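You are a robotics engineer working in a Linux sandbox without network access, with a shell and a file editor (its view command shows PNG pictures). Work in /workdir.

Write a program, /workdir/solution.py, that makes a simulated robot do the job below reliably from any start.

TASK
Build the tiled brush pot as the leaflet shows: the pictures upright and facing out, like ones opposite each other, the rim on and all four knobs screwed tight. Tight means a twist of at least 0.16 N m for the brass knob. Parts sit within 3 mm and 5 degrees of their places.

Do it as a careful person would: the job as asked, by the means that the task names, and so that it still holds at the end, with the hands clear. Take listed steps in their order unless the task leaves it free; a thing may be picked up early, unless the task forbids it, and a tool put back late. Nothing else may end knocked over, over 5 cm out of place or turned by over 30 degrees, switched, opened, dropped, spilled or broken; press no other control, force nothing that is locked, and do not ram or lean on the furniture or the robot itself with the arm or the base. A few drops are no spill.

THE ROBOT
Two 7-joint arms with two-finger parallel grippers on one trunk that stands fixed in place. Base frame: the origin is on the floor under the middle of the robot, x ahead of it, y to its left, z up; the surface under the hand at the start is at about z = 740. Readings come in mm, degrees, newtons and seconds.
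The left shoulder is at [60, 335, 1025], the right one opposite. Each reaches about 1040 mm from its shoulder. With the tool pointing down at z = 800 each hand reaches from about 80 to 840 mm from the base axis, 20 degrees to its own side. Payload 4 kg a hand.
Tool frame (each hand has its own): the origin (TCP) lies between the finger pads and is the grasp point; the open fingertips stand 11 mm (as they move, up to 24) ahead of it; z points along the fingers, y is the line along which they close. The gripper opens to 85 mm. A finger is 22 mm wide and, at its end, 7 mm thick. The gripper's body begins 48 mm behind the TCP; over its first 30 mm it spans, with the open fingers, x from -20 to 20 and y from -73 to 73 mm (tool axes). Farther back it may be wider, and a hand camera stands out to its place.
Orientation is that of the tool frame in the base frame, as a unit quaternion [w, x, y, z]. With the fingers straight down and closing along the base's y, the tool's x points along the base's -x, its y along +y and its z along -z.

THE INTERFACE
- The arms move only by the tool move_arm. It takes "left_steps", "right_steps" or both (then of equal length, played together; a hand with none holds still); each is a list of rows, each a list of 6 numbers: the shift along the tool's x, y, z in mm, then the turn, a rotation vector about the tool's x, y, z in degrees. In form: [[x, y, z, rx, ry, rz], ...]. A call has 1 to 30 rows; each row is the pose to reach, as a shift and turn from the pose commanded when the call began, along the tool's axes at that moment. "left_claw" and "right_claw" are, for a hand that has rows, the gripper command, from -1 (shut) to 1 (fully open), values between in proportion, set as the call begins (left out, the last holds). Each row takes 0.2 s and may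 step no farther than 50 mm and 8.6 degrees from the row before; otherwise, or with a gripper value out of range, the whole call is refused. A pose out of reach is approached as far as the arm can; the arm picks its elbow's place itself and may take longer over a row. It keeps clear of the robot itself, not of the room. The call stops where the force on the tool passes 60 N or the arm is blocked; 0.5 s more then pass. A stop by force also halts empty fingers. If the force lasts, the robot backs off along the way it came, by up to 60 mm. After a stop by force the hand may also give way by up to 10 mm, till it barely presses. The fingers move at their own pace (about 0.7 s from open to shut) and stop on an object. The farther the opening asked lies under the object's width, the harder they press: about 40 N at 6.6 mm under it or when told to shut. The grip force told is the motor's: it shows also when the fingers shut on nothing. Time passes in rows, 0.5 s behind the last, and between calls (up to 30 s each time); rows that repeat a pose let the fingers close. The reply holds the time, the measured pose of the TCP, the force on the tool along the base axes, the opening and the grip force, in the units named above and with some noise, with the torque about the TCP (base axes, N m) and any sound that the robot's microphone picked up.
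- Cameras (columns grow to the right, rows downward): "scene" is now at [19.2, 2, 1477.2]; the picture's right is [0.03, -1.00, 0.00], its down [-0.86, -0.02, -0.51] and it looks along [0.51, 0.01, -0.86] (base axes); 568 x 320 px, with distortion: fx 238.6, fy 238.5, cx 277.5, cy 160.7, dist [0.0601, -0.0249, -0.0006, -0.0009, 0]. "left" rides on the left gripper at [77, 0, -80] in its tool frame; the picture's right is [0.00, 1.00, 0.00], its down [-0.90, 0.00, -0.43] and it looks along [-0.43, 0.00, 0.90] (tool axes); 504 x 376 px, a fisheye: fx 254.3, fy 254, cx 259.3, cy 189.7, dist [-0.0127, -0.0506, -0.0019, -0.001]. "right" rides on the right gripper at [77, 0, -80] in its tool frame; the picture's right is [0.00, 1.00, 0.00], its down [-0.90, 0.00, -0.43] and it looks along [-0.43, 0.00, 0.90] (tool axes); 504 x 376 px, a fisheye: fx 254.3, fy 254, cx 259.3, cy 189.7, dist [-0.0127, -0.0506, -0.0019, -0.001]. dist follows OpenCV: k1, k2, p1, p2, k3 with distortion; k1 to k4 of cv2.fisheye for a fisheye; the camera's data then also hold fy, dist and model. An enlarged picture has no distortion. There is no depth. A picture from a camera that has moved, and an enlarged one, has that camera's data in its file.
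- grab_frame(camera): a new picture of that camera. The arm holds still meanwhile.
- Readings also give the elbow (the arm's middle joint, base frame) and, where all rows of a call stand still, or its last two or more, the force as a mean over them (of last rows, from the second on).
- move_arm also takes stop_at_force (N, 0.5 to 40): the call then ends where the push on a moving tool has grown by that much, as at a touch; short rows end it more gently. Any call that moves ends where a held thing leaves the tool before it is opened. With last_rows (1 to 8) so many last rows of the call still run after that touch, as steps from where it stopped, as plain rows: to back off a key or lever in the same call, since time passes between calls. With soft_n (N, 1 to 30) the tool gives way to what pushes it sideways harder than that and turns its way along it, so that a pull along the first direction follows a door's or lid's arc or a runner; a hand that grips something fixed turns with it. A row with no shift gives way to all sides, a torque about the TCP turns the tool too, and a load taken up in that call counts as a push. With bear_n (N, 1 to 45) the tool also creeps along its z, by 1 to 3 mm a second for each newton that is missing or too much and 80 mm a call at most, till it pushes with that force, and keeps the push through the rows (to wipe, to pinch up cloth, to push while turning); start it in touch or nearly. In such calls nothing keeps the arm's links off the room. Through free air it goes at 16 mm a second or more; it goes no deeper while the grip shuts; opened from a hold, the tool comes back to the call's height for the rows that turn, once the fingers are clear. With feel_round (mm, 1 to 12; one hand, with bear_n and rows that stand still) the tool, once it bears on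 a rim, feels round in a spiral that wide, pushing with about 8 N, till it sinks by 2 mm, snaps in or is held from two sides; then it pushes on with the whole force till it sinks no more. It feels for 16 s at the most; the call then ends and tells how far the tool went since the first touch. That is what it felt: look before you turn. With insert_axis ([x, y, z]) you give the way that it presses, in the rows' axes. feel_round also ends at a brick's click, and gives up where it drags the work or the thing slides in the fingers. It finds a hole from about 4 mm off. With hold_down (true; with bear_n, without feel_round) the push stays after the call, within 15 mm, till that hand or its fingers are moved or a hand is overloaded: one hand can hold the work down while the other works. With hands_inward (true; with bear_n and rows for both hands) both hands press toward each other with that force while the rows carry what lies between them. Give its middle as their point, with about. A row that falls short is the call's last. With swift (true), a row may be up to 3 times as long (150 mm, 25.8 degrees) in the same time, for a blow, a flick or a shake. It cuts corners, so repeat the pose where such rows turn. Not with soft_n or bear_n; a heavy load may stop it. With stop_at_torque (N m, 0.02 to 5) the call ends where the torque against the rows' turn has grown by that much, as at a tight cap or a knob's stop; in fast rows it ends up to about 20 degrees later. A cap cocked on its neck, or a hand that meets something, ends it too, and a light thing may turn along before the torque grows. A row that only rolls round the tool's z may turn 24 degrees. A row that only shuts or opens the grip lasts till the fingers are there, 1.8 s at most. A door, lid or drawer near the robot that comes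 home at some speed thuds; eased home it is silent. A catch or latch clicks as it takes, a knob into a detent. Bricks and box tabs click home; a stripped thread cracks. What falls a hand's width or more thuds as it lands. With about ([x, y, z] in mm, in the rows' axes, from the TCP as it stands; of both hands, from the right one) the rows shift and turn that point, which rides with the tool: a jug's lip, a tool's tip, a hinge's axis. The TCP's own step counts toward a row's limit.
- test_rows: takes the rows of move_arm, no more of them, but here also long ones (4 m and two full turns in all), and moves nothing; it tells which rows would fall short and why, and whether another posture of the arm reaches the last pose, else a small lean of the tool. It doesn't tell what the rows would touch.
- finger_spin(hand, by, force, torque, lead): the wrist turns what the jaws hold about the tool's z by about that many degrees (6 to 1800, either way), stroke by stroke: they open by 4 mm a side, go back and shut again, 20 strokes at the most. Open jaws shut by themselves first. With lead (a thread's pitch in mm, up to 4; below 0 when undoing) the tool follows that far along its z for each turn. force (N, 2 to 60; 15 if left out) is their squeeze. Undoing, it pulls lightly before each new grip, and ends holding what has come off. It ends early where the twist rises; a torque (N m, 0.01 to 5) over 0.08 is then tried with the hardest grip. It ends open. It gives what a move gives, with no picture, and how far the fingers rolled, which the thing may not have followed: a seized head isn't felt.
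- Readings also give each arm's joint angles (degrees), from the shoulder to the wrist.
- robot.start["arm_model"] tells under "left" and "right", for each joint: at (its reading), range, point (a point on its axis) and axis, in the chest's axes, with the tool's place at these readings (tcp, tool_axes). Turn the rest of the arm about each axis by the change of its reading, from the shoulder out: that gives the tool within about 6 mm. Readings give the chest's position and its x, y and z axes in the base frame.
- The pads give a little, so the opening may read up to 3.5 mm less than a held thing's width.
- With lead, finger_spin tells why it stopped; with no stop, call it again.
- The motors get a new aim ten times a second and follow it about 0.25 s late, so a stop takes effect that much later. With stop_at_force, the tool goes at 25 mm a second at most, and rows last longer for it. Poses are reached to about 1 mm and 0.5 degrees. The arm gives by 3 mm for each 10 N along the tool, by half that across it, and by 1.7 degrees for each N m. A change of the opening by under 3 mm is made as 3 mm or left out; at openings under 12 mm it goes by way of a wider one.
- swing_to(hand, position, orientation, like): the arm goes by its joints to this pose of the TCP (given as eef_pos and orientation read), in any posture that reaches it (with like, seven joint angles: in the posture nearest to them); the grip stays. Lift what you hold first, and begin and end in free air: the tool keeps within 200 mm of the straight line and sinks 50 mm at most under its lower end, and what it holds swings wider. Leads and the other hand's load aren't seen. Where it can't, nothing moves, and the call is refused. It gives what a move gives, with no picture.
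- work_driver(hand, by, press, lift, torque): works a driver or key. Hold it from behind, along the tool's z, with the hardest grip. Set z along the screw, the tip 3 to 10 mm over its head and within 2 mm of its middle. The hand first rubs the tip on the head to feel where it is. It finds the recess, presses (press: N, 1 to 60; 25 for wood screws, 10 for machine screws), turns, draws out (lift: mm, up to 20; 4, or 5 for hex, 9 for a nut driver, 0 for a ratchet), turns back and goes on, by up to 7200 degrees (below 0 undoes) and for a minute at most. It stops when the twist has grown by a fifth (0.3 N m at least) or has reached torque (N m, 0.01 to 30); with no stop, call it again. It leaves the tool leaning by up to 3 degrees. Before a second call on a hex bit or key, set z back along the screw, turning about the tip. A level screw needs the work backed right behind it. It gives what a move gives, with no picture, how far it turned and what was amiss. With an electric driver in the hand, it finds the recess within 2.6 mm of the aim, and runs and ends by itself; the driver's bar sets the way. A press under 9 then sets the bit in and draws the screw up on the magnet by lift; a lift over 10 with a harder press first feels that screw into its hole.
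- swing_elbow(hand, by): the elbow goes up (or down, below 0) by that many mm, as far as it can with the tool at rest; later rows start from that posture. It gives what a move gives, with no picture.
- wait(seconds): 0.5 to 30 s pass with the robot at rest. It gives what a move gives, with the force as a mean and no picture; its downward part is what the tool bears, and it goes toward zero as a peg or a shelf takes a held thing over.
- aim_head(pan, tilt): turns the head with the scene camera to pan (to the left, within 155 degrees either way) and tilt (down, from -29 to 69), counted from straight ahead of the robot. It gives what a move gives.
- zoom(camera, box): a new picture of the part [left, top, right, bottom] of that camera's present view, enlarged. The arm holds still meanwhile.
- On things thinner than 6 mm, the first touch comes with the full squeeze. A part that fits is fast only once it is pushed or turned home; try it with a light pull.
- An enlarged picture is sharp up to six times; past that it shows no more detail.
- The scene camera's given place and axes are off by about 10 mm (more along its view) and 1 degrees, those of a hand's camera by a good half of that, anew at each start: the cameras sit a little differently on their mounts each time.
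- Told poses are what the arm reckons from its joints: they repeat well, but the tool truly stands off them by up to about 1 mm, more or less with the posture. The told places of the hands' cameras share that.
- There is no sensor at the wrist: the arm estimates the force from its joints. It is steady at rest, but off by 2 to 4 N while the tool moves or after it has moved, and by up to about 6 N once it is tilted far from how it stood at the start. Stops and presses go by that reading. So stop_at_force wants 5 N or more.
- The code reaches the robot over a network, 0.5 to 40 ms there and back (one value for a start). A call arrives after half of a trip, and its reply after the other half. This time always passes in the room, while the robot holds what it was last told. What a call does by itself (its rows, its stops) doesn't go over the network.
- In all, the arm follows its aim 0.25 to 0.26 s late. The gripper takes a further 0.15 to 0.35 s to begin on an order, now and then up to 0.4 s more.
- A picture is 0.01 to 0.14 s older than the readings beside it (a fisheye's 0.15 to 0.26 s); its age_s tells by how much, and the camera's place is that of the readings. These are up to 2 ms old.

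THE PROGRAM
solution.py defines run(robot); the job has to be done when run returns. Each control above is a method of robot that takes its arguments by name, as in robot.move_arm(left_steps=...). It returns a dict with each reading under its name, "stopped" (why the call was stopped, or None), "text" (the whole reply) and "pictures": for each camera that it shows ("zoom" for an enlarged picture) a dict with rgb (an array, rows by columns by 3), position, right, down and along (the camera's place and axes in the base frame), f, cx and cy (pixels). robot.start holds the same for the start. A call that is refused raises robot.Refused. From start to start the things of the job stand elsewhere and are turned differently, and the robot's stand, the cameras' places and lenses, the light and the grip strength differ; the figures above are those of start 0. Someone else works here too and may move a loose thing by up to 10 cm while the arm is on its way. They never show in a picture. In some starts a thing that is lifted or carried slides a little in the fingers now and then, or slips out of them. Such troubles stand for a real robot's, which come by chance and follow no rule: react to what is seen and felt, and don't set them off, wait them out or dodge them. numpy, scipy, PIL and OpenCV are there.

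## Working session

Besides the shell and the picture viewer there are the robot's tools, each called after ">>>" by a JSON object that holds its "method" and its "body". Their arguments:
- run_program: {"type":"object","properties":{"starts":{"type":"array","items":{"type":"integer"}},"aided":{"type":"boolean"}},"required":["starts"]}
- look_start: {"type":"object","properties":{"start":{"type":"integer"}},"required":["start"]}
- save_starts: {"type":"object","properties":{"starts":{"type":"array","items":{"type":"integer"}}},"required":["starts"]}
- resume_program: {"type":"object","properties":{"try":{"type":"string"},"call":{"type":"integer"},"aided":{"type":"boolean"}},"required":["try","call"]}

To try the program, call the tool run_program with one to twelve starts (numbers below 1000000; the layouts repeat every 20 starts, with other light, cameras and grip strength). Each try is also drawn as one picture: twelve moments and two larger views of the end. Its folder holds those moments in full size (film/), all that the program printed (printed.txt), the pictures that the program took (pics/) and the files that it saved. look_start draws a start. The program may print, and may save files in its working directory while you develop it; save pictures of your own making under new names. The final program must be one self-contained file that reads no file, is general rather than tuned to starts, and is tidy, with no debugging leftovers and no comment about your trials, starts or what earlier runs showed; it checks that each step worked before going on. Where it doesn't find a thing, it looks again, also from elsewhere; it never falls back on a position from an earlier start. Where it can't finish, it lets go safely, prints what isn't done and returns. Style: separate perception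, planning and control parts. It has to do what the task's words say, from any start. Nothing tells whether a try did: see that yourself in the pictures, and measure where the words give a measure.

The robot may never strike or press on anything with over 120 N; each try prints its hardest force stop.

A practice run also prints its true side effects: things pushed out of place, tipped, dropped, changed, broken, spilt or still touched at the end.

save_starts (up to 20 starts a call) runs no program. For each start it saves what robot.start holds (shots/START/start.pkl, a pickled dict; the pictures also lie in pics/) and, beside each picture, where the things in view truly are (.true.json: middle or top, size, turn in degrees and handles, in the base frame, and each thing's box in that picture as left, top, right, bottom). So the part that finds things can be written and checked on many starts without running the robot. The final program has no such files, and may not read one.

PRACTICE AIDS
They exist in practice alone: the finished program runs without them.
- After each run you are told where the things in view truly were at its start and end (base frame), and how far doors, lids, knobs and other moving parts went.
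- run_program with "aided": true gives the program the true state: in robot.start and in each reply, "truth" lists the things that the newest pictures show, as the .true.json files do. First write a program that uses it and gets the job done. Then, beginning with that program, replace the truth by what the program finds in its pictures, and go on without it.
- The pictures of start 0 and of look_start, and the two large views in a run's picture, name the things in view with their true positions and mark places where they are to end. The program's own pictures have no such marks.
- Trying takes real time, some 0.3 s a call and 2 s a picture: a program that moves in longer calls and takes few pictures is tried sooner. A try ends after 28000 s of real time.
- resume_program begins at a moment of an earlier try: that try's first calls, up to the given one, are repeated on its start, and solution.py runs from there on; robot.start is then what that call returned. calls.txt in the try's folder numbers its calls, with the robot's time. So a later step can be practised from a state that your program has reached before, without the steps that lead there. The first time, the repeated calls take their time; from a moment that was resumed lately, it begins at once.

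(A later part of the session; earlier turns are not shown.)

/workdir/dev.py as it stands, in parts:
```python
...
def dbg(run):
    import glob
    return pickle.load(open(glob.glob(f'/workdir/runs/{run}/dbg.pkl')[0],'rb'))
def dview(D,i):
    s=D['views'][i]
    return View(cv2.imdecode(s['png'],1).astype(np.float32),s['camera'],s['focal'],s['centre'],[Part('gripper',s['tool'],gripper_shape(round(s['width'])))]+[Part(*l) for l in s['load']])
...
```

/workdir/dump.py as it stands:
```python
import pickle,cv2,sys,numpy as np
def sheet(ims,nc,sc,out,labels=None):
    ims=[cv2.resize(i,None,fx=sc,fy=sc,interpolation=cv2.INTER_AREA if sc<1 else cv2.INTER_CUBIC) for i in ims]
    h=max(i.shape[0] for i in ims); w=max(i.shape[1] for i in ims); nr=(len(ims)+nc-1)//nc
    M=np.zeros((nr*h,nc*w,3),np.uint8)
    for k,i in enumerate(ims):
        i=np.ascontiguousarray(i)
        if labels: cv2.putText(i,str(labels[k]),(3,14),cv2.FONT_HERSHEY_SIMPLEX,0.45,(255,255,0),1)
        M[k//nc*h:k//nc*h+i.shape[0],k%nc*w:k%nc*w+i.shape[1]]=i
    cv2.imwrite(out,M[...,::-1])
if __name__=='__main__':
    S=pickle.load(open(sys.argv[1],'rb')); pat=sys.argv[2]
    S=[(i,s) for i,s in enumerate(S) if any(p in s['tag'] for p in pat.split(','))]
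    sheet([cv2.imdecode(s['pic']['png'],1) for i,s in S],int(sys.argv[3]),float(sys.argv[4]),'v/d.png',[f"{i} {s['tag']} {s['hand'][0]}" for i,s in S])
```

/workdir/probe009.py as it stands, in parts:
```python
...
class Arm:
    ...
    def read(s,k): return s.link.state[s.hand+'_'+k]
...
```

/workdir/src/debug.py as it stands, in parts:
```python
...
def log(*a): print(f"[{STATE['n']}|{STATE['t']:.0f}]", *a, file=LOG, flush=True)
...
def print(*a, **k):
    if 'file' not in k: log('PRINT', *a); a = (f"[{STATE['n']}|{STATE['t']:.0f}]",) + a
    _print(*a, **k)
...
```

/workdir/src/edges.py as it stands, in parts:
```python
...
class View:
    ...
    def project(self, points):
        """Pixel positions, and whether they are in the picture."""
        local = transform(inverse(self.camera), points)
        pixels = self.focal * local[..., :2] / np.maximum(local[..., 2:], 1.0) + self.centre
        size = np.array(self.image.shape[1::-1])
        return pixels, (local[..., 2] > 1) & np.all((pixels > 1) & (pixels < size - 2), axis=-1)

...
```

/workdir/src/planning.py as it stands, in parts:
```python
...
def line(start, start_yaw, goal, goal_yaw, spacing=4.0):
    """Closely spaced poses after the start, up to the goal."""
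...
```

>>> {"method": "run_program", "body": {"starts": [6,7,8,9,10,11], "aided": true}}

```text
start 6: the program ran to its end; ended at 364 s after 212 calls; force stops 0; side effects: pot tile1 was dropped, not set down; pot tile3 was dropped, not set down; pot tile0 was dropped, not set down; picture: runs/015_start6/film.png
truly, at the start (base frame, mm): pot base middle [507.0, 83.0, 809.0], turned 172.0 degrees; grooved post middle [367.0, 316.0, 804.0], turned -122.0 degrees; tall fish tile middle [425.0, -122.0, 802.0], turned -98.0 degrees; grooved post middle [419.0, 283.0, 804.0], turned -32.0 degrees; tall flower tile middle [487.0, -131.0, 802.0], turned -98.0 degrees; grooved post middle [472.0, 250.0, 804.0], turned -122.0 degrees; tall fish tile middle [548.0, -140.0, 802.0], turned -98.0 degrees; grooved post middle [525.0, 218.0, 804.0], turned 148.0 degrees; tall flower tile middle [609.0, -149.0, 802.0], turned -98.0 degrees; square rim middle [655.0, 428.0, 746.0], turned -87.0 degrees; brass knob middle [481.0, -20.0, 749.0], turned -178.0 degrees; brass knob middle [624.0, -325.0, 749.0], turned -12.0 degrees; brass knob middle [680.0, -184.0, 749.0], turned -63.0 degrees; brass knob middle [354.0, -182.0, 749.0], turned 109.0 degrees; tile rack middle [517.0, -135.0, 759.0], turned -98.0 degrees; unfired yellow dish middle [471.0, 640.0, 750.0], turned -95.0 degrees
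truly, at the end (base frame, mm): 
[96|174] the fingers did not shut on the knob
brass knob [-26.0, -174.0, 56.0] tilt 88 yaw 136.0
brass knob [420.0, -9.0, 750.0] tilt 178 yaw -95.0
end t 363.8 calls 212 pictures 49 cpu 13

start 7: the program ran to its end; ended at 463 s after 261 calls; force stops 0; side effects: pot tile3 was dropped, not set down; pot tile1 was dropped, not set down; pot tile0 was dropped, not set down; picture: runs/015_start7/film.png
truly, at the start (base frame, mm): pot base middle [523.0, -19.0, 809.0], turned -7.0 degrees; grooved post middle [372.0, 270.0, 804.0], turned -114.0 degrees; tall fish tile middle [471.0, -223.0, 802.0], turned -91.0 degrees; grooved post middle [429.0, 245.0, 804.0], turned -24.0 degrees; tall flower tile middle [533.0, -224.0, 802.0], turned -91.0 degrees; grooved post middle [485.0, 219.0, 804.0], turned -114.0 degrees; tall fish tile middle [595.0, -225.0, 802.0], turned -91.0 degrees; grooved post middle [542.0, 194.0, 804.0], turned 156.0 degrees; tall flower tile middle [657.0, -225.0, 802.0], turned -91.0 degrees; square rim middle [583.0, 412.0, 746.0], turned 160.0 degrees; brass knob middle [636.0, -328.0, 749.0], turned 133.0 degrees; brass knob middle [403.0, -276.0, 749.0], turned -176.0 degrees; brass knob middle [404.0, -77.0, 749.0], turned 55.0 degrees; brass knob middle [782.0, -395.0, 749.0], turned 108.0 degrees; tile rack middle [564.0, -224.0, 759.0], turned -91.0 degrees; peg stand middle [457.0, 232.0, 757.0], turned -114.0 degrees
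truly, at the end (base frame, mm): pot base middle [523.0, -19.0, 809.0], turned -6.0 degrees; grooved post middle [372.0, 271.0, 804.0], turned -114.0 degrees; tall fish tile middle [415.0, -205.0, 763.0], turned -91.0 degrees; grooved post middle [460.0, 243.0, 764.0], turned 158.0 degrees; tall flower tile middle [532.0, -101.0, 757.0], turned 29.0 degrees; grooved post middle [485.0, 114.0, 792.0], turned -104.0 degrees; tall fish tile middle [593.0, -225.0, 802.0], turned -91.0 degrees; grooved post middle [565.0, 64.0, 792.0], turned 169.0 degrees; tall flower tile middle [622.0, -214.0, 819.0], turned -91.0 degrees; square rim middle [583.0, 412.0, 746.0], turned 160.0 degrees; brass knob middle [594.0, -312.0, 749.0], turned 141.0 degrees; brass knob middle [403.0, -276.0, 749.0], turned -176.0 degrees; brass knob middle [443.0, -88.0, 750.0], turned 100.0 degrees; brass knob middle [634.0, -204.0, 762.0], turned -87.0 degrees; peg stand middle [457.0, 232.0, 757.0], turned -114.0 degrees; unfired yellow dish middle [471.0, 590.0, 750.0], turned -95.0 degrees
brass knob [594.0, -312.0, 749.0] tilt 180 yaw 141.0
tall flower tile [622.0, -214.0, 819.0] tilt 37 yaw -91.0
tall fish tile [415.0, -205.0, 763.0] tilt 113 yaw -91.0
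brass knob [634.0, -204.0, 762.0] tilt 126 yaw -87.0
tall flower tile [532.0, -101.0, 757.0] tilt 80 yaw 29.0
brass knob [443.0, -88.0, 750.0] tilt 126 yaw 100.0
grooved post [565.0, 64.0, 792.0] tilt 0 yaw 169.0
grooved post [485.0, 114.0, 792.0] tilt 0 yaw -104.0
grooved post [460.0, 243.0, 764.0] tilt 90 yaw 158.0
end t 463.1 calls 261 pictures 70 cpu 14

start 8: the program ran to its end; ended at 393 s after 234 calls; force stops 0; side effects: pot tile1 was dropped, not set down; pot tile0 was dropped, not set down; pot tile3 was dropped, not set down; picture: runs/015_start8/film.png
truly, at the start (base frame, mm): pot base middle [635.0, -57.0, 809.0], turned -52.0 degrees; grooved post middle [445.0, 117.0, 804.0], turned -95.0 degrees; tall fish tile middle [535.0, -254.0, 802.0], turned -87.0 degrees; grooved post middle [507.0, 111.0, 804.0], turned -5.0 degrees; tall flower tile middle [596.0, -251.0, 802.0], turned -87.0 degrees; grooved post middle [569.0, 106.0, 804.0], turned -95.0 degrees; tall fish tile middle [658.0, -248.0, 802.0], turned -87.0 degrees; grooved post middle [631.0, 100.0, 804.0], turned 175.0 degrees; tall flower tile middle [720.0, -244.0, 802.0], turned -87.0 degrees; square rim middle [523.0, 261.0, 746.0], turned 57.0 degrees; brass knob middle [504.0, -39.0, 749.0], turned -128.0 degrees; brass knob middle [428.0, -225.0, 749.0], turned 21.0 degrees; brass knob middle [439.0, -297.0, 749.0], turned 82.0 degrees; brass knob middle [449.0, -444.0, 749.0], turned 85.0 degrees; peg stand middle [538.0, 109.0, 757.0], turned -95.0 degrees; tile rack middle [627.0, -249.0, 759.0], turned -87.0 degrees
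truly, at the end (base frame, mm): 
brass knob [728.0, -12.0, 750.0] tilt 158 yaw 122.0
grooved post [531.0, -24.0, 752.0] tilt 90 yaw 1.0
tall flower tile [569.0, -136.0, 773.0] tilt 90 yaw 49.0
brass knob [480.0, -139.0, 750.0] tilt 180 yaw -2.0
tall fish tile [610.0, -141.0, 785.0] tilt 27 yaw -32.0
brass knob [632.0, -191.0, 750.0] tilt 89 yaw 92.0
end t 392.8 calls 234 pictures 61 cpu 13

start 9: the program ran to its end; ended at 485 s after 271 calls; force stops 0; side effects: pot knob0 on the floor; pot tile3 was dropped, not set down; pot tile1 was dropped, not set down; pot rim was dropped, not set down; pot tile0 was dropped, not set down; picture: runs/015_start9/film.png
truly, at the start (base frame, mm): pot base middle [540.0, -100.0, 809.0], turned -70.0 degrees; grooved post middle [528.0, 92.0, 804.0], turned -70.0 degrees; tall fish tile middle [433.0, -273.0, 802.0], turned -92.0 degrees; grooved post middle [586.0, 113.0, 804.0], turned 20.0 degrees; tall flower tile middle [495.0, -275.0, 802.0], turned -92.0 degrees; grooved post middle [645.0, 134.0, 804.0], turned -70.0 degrees; tall fish tile middle [557.0, -277.0, 802.0], turned -92.0 degrees; grooved post middle [703.0, 155.0, 804.0], turned -160.0 degrees; tall flower tile middle [619.0, -279.0, 802.0], turned -92.0 degrees; square rim middle [478.0, 340.0, 746.0], turned 13.0 degrees; brass knob middle [455.0, -419.0, 749.0], turned -94.0 degrees; brass knob middle [653.0, -389.0, 749.0], turned -149.0 degrees; brass knob middle [618.0, -471.0, 749.0], turned 42.0 degrees; brass knob middle [386.0, -505.0, 749.0], turned 51.0 degrees; tile rack middle [526.0, -276.0, 759.0], turned -92.0 degrees; peg stand middle [616.0, 123.0, 757.0], turned -70.0 degrees
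truly, at the end (base frame, mm): pot base middle [540.0, -100.0, 809.0], turned -70.0 degrees; grooved post middle [529.0, 92.0, 804.0], turned -70.0 degrees; tall fish tile middle [357.0, -352.0, 743.0], turned -98.0 degrees; grooved post middle [727.0, 31.0, 752.0], turned -12.0 degrees; tall flower tile middle [493.0, -273.0, 802.0], turned -92.0 degrees; grooved post middle [495.0, -63.0, 809.0], turned -64.0 degrees; tall fish tile middle [556.0, -277.0, 802.0], turned -92.0 degrees; grooved post middle [703.0, 156.0, 804.0], turned -160.0 degrees; tall flower tile middle [540.0, -19.0, 792.0], turned -101.0 degrees; square rim middle [498.0, 203.0, 752.0], turned -16.0 degrees; brass knob middle [-148.0, -805.0, 10.0], turned 94.0 degrees; brass knob middle [653.0, -389.0, 749.0], turned -149.0 degrees; brass knob middle [573.0, -173.0, 751.0], turned 65.0 degrees; brass knob middle [470.0, -270.0, 761.0], turned 50.0 degrees; peg stand middle [615.0, 124.0, 757.0], turned -70.0 degrees; unfired yellow dish middle [521.0, 490.0, 750.0], turned -95.0 degrees
brass knob [-148.0, -805.0, 10.0] tilt 88 yaw 94.0
tall fish tile [357.0, -352.0, 743.0] tilt 90 yaw -98.0
brass knob [470.0, -270.0, 761.0] tilt 0 yaw 50.0
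brass knob [573.0, -173.0, 751.0] tilt 47 yaw 65.0
grooved post [495.0, -63.0, 809.0] tilt 0 yaw -64.0
tall flower tile [540.0, -19.0, 792.0] tilt 112 yaw -101.0
grooved post [727.0, 31.0, 752.0] tilt 90 yaw -12.0
square rim [498.0, 203.0, 752.0] tilt 4 yaw -16.0
end t 485.4 calls 271 pictures 68 cpu 14

start 10: the program ran to its end; ended at 456 s after 257 calls; force stops 0; side effects: pot tile2 was dropped, not set down; pot tile3 was dropped, not set down; pot tile1 was dropped, not set down; picture: runs/015_start10/film.png
truly, at the start (base frame, mm): pot base middle [479.0, 34.0, 809.0], turned -175.0 degrees; grooved post middle [439.0, 175.0, 804.0], turned -93.0 degrees; tall fish tile middle [473.0, -198.0, 802.0], turned -104.0 degrees; grooved post middle [501.0, 172.0, 804.0], turned -3.0 degrees; tall flower tile middle [533.0, -213.0, 802.0], turned -104.0 degrees; grooved post middle [562.0, 168.0, 804.0], turned -93.0 degrees; tall fish tile middle [594.0, -228.0, 802.0], turned -104.0 degrees; grooved post middle [624.0, 165.0, 804.0], turned 177.0 degrees; tall flower tile middle [654.0, -243.0, 802.0], turned -104.0 degrees; square rim middle [528.0, 371.0, 746.0], turned -93.0 degrees; brass knob middle [525.0, -356.0, 749.0], turned -6.0 degrees; brass knob middle [461.0, -101.0, 749.0], turned -5.0 degrees; brass knob middle [688.0, -414.0, 749.0], turned -39.0 degrees; brass knob middle [605.0, -519.0, 749.0], turned 21.0 degrees; peg stand middle [531.0, 170.0, 757.0], turned -93.0 degrees; tile rack middle [564.0, -220.0, 759.0], turned -104.0 degrees
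truly, at the end (base frame, mm): pot base middle [478.0, 34.0, 809.0], turned -177.0 degrees; grooved post middle [601.0, 71.0, 752.0], turned 151.0 degrees; tall fish tile middle [474.0, -199.0, 802.0], turned -104.0 degrees; grooved post middle [500.0, 172.0, 804.0], turned -2.0 degrees; tall flower tile middle [660.0, -32.0, 777.0], turned 104.0 degrees; grooved post middle [469.0, 87.0, 769.0], turned -30.0 degrees; tall fish tile middle [397.0, -80.0, 753.0], turned -167.0 degrees; grooved post middle [670.0, 117.0, 760.0], turned -3.0 degrees; tall flower tile middle [501.0, -94.0, 755.0], turned -108.0 degrees; square rim middle [528.0, 371.0, 746.0], turned -93.0 degrees; brass knob middle [515.0, -191.0, 762.0], turned 96.0 degrees; brass knob middle [460.0, -102.0, 749.0], turned -5.0 degrees; brass knob middle [783.0, -393.0, 749.0], turned -36.0 degrees; brass knob middle [555.0, -308.0, 750.0], turned -83.0 degrees; leaflet middle [810.0, 8.0, 873.0], turned -90.0 degrees; peg stand middle [531.0, 170.0, 757.0], turned -93.0 degrees
[94|159] the knob is not where it was
brass knob [783.0, -393.0, 749.0] tilt 0 yaw -36.0
brass knob [555.0, -308.0, 750.0] tilt 158 yaw -83.0
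brass knob [515.0, -191.0, 762.0] tilt 158 yaw 96.0
tall flower tile [501.0, -94.0, 755.0] tilt 77 yaw -108.0
tall fish tile [397.0, -80.0, 753.0] tilt 89 yaw -167.0
tall flower tile [660.0, -32.0, 777.0] tilt 90 yaw 104.0
grooved post [601.0, 71.0, 752.0] tilt 90 yaw 151.0
grooved post [469.0, 87.0, 769.0] tilt 90 yaw -30.0
grooved post [670.0, 117.0, 760.0] tilt 96 yaw -3.0
end t 455.7 calls 257 pictures 70 cpu 14

start 11: the program ran to its end; ended at 455 s after 262 calls; force stops 0; side effects: pot knob1 on the floor; pot tile3 was dropped, not set down; pot tile0 was dropped, not set down; pot tile1 was dropped, not set down; picture: runs/015_start11/film.png
truly, at the start (base frame, mm): pot base middle [571.0, -9.0, 809.0], turned 108.0 degrees; grooved post middle [402.0, 127.0, 804.0], turned -86.0 degrees; tall fish tile middle [358.0, -265.0, 802.0], turned -95.0 degrees; grooved post middle [464.0, 132.0, 804.0], turned 4.0 degrees; tall flower tile middle [420.0, -271.0, 802.0], turned -95.0 degrees; grooved post middle [526.0, 137.0, 804.0], turned -86.0 degrees; tall fish tile middle [482.0, -276.0, 802.0], turned -95.0 degrees; grooved post middle [588.0, 142.0, 804.0], turned -176.0 degrees; tall flower tile middle [543.0, -282.0, 802.0], turned -95.0 degrees; square rim middle [525.0, 360.0, 746.0], turned 69.0 degrees; brass knob middle [401.0, -362.0, 749.0], turned 166.0 degrees; brass knob middle [403.0, -3.0, 749.0], turned 141.0 degrees; brass knob middle [469.0, -521.0, 749.0], turned -115.0 degrees; brass knob middle [456.0, -425.0, 749.0], turned -30.0 degrees; tile rack middle [451.0, -274.0, 759.0], turned -95.0 degrees; peg stand middle [495.0, 135.0, 757.0], turned -86.0 degrees
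truly, at the end (base frame, mm): pot base middle [571.0, -10.0, 809.0], turned 109.0 degrees; grooved post middle [420.0, -55.0, 755.0], turned -39.0 degrees; tall fish tile middle [472.0, -101.0, 743.0], turned -13.0 degrees; grooved post middle [472.0, 56.0, 759.0], turned -85.0 degrees; tall flower tile middle [605.0, -199.0, 743.0], turned -157.0 degrees; grooved post middle [526.0, 137.0, 804.0], turned -85.0 degrees; tall fish tile middle [481.0, -277.0, 802.0], turned -96.0 degrees; grooved post middle [560.0, 144.0, 764.0], turned -150.0 degrees; tall flower tile middle [555.0, -186.0, 752.0], turned -37.0 degrees; square rim middle [525.0, 360.0, 746.0], turned 69.0 degrees; brass knob middle [401.0, -362.0, 749.0], turned 166.0 degrees; brass knob middle [976.0, 207.0, 10.0], turned -24.0 degrees; brass knob middle [699.0, -27.0, 751.0], turned 82.0 degrees; brass knob middle [435.0, -359.0, 750.0], turned -75.0 degrees; tile rack middle [450.0, -274.0, 759.0], turned -96.0 degrees; unfired yellow dish middle [384.0, 540.0, 750.0], turned -83.0 degrees
brass knob [976.0, 207.0, 10.0] tilt 158 yaw -24.0
grooved post [560.0, 144.0, 764.0] tilt 90 yaw -150.0
grooved post [472.0, 56.0, 759.0] tilt 97 yaw -85.0
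brass knob [699.0, -27.0, 751.0] tilt 68 yaw 82.0
grooved post [420.0, -55.0, 755.0] tilt 90 yaw -39.0
tall fish tile [472.0, -101.0, 743.0] tilt 90 yaw -13.0
tall flower tile [555.0, -186.0, 752.0] tilt 87 yaw -37.0
tall flower tile [605.0, -199.0, 743.0] tilt 90 yaw -157.0
brass knob [435.0, -359.0, 750.0] tilt 88 yaw -75.0
end t 455.2 calls 262 pictures 70 cpu 13
```

```bash
cd /workdir; cat > t15.py <<'E'
from dev import *
import re
def closes(s):
    run=f'015_start{s}'; L=open(f'runs/{run}/log.txt').read()
    return dbg(run),[json.loads(m) for m in re.findall(r'TAG close (.*)',L)],[int(x) for x in re.search(r'TAG survey (\d+) (\d+)',L).groups()]
if __name__=='__main__':
    ims=[];lab=[]
    for s in range(6,12):
        D,C,S=closes(s)
        for c in C:
            if c['ids'] and c['t']['centre'][2]>700:
                ims.append(cv2.imdecode(D['views'][c['ids'][1 if len(c['ids'])>1 else 0]]['png'],1)); lab.append(f"{s}:{c['ids'][0]} {c['t']['name'][-9:]} t{c['t']['tilt']}")
    sheet(ims,7,0.5,'v/d.png',lab); print(len(ims))
E
python t15.py
```

```text
40
```

View /workdir/v/d.png

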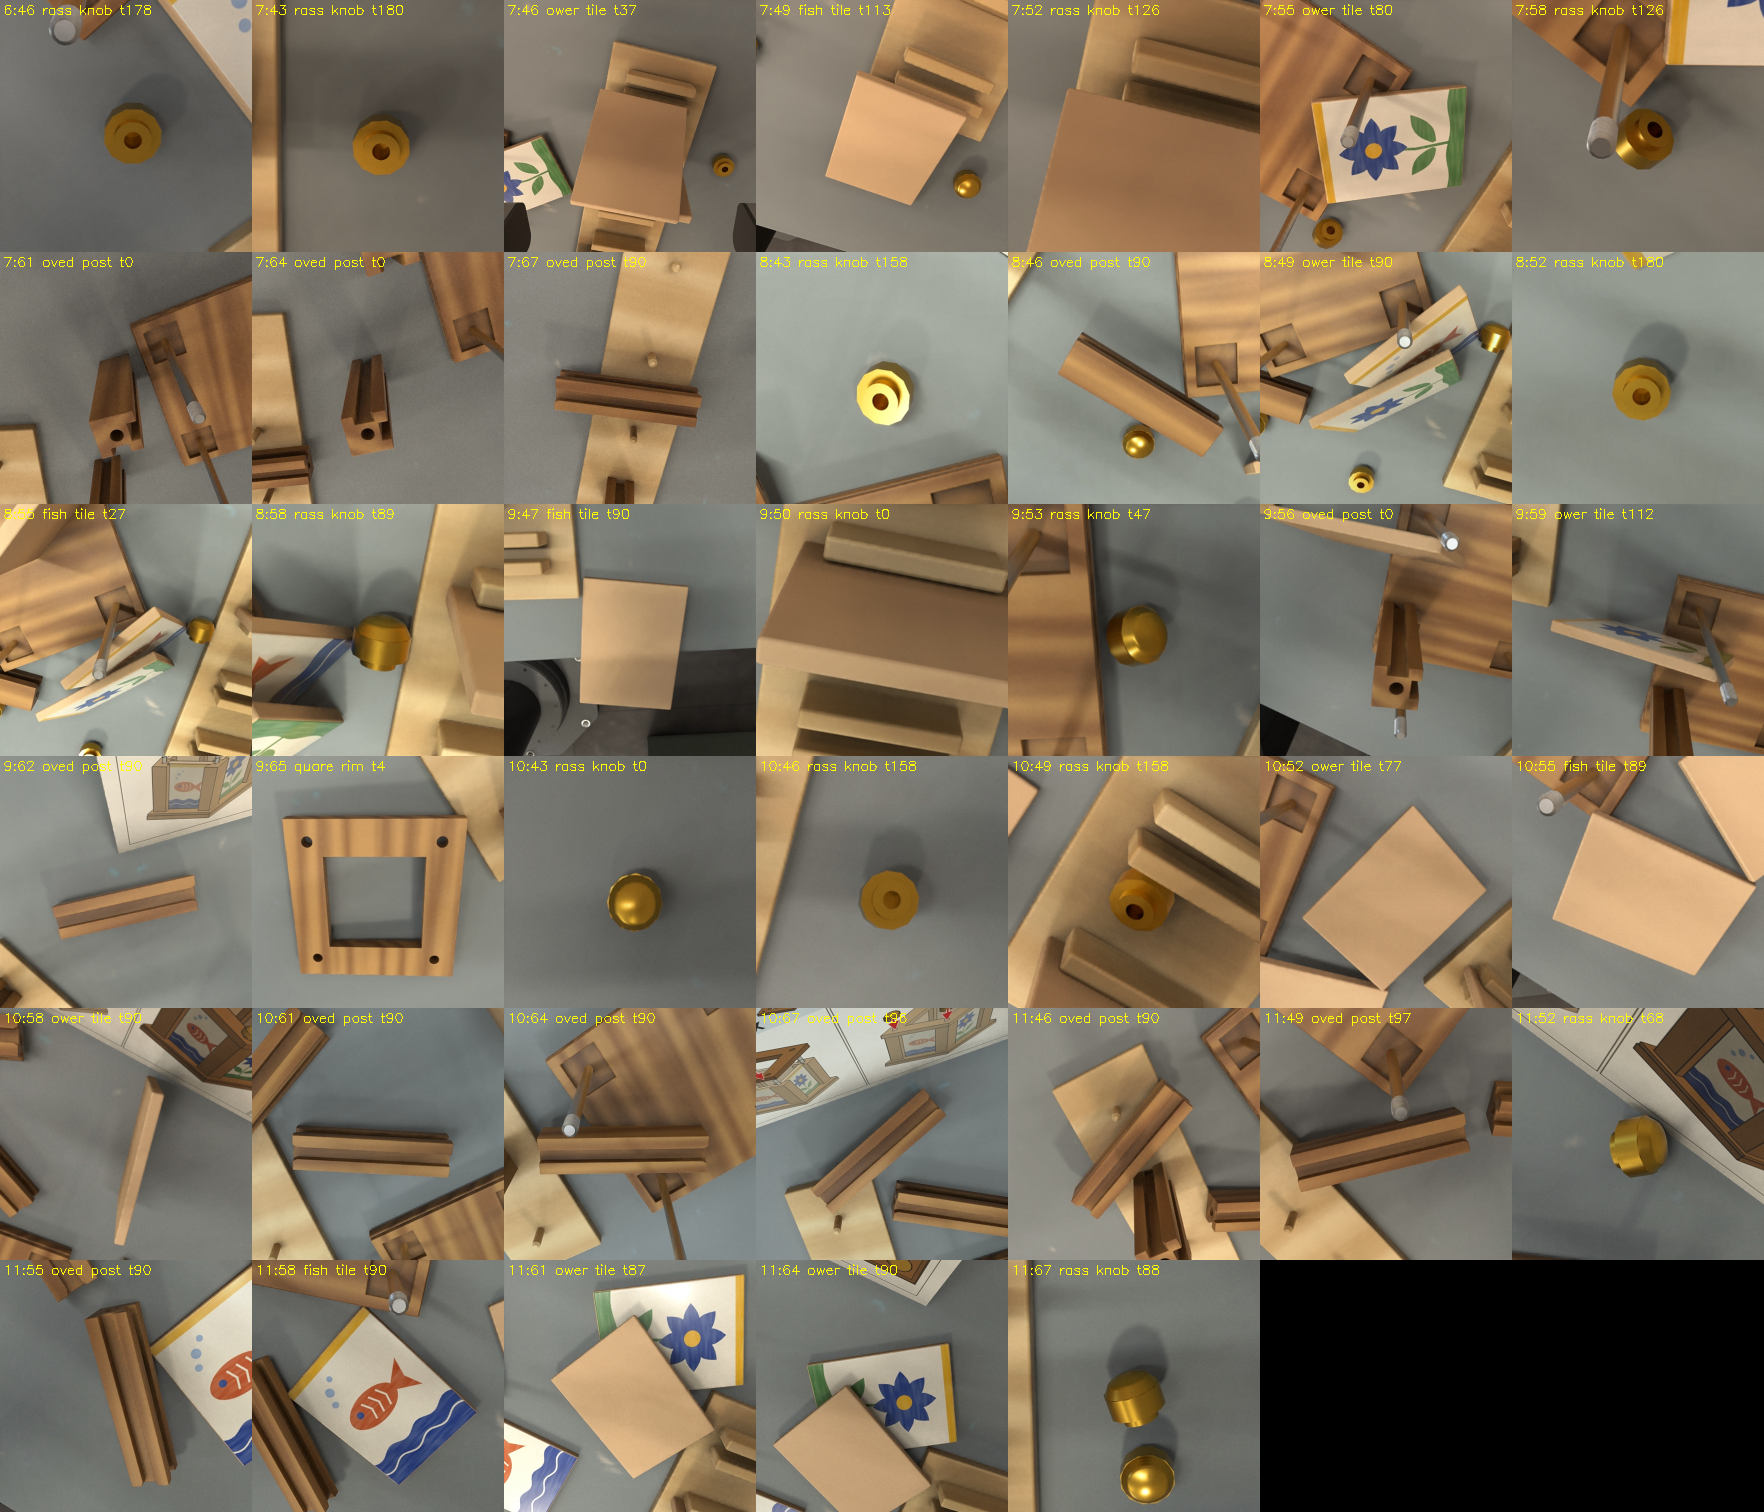

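```bash
cd /workdir; python - <<'E'
from t15 import *
print(cv2.__version__, hasattr(cv2,'createLineSegmentDetector'))
D,C,S=closes(10)
ims=[];lab=[]
lsd=cv2.createLineSegmentDetector()
for i in range(*S):
    v=dview(D,i); im=v.image.astype(np.uint8).copy(); n=0
    L=np.log(cv2.GaussianBlur(v.image,(0,0),0.8)+15)
    for ch,col in ((L.mean(2)*100-280,(0,255,0)),((L[...,0]-L[...,2])*120+100,(255,0,255))):
        seg=lsd.detect(np.clip(ch,0,255).astype(np.uint8))[0][:,0]
        for s in seg[np.hypot(seg[:,0]-seg[:,2],seg[:,1]-seg[:,3])>12]: cv2.line(im,tuple((s[:2]*16).astype(int)),tuple((s[2:]*16).astype(int)),col,1,cv2.LINE_AA,4); n+=1
    ims.append(im); lab.append(f'{i} {n}')
sheet(ims,4,0.95,'v/d.png',lab)
ims=[];lab=[]
for s,ids in ((8,(43,44,45,58,59,60)),(11,(67,68,69,52,53,54)),(7,(43,44,58)),(10,(46,47,48))):
    D,C,S=closes(s)
    for i in ids:
        v=dview(D,i); c=[c for c in C if i in c['ids']][0]; p=v.project(np.array([c['t']['centre']]))[0][0].astype(int)
        ims.append(v.image[p[1]-80:p[1]+80,p[0]-80:p[0]+80].astype(np.uint8)); lab.append(f"{s}:{i} t{c['t']['tilt']}")
sheet(ims,6,1.8,'v/e.png',lab)
E
```

```text
4.12.0 True
```

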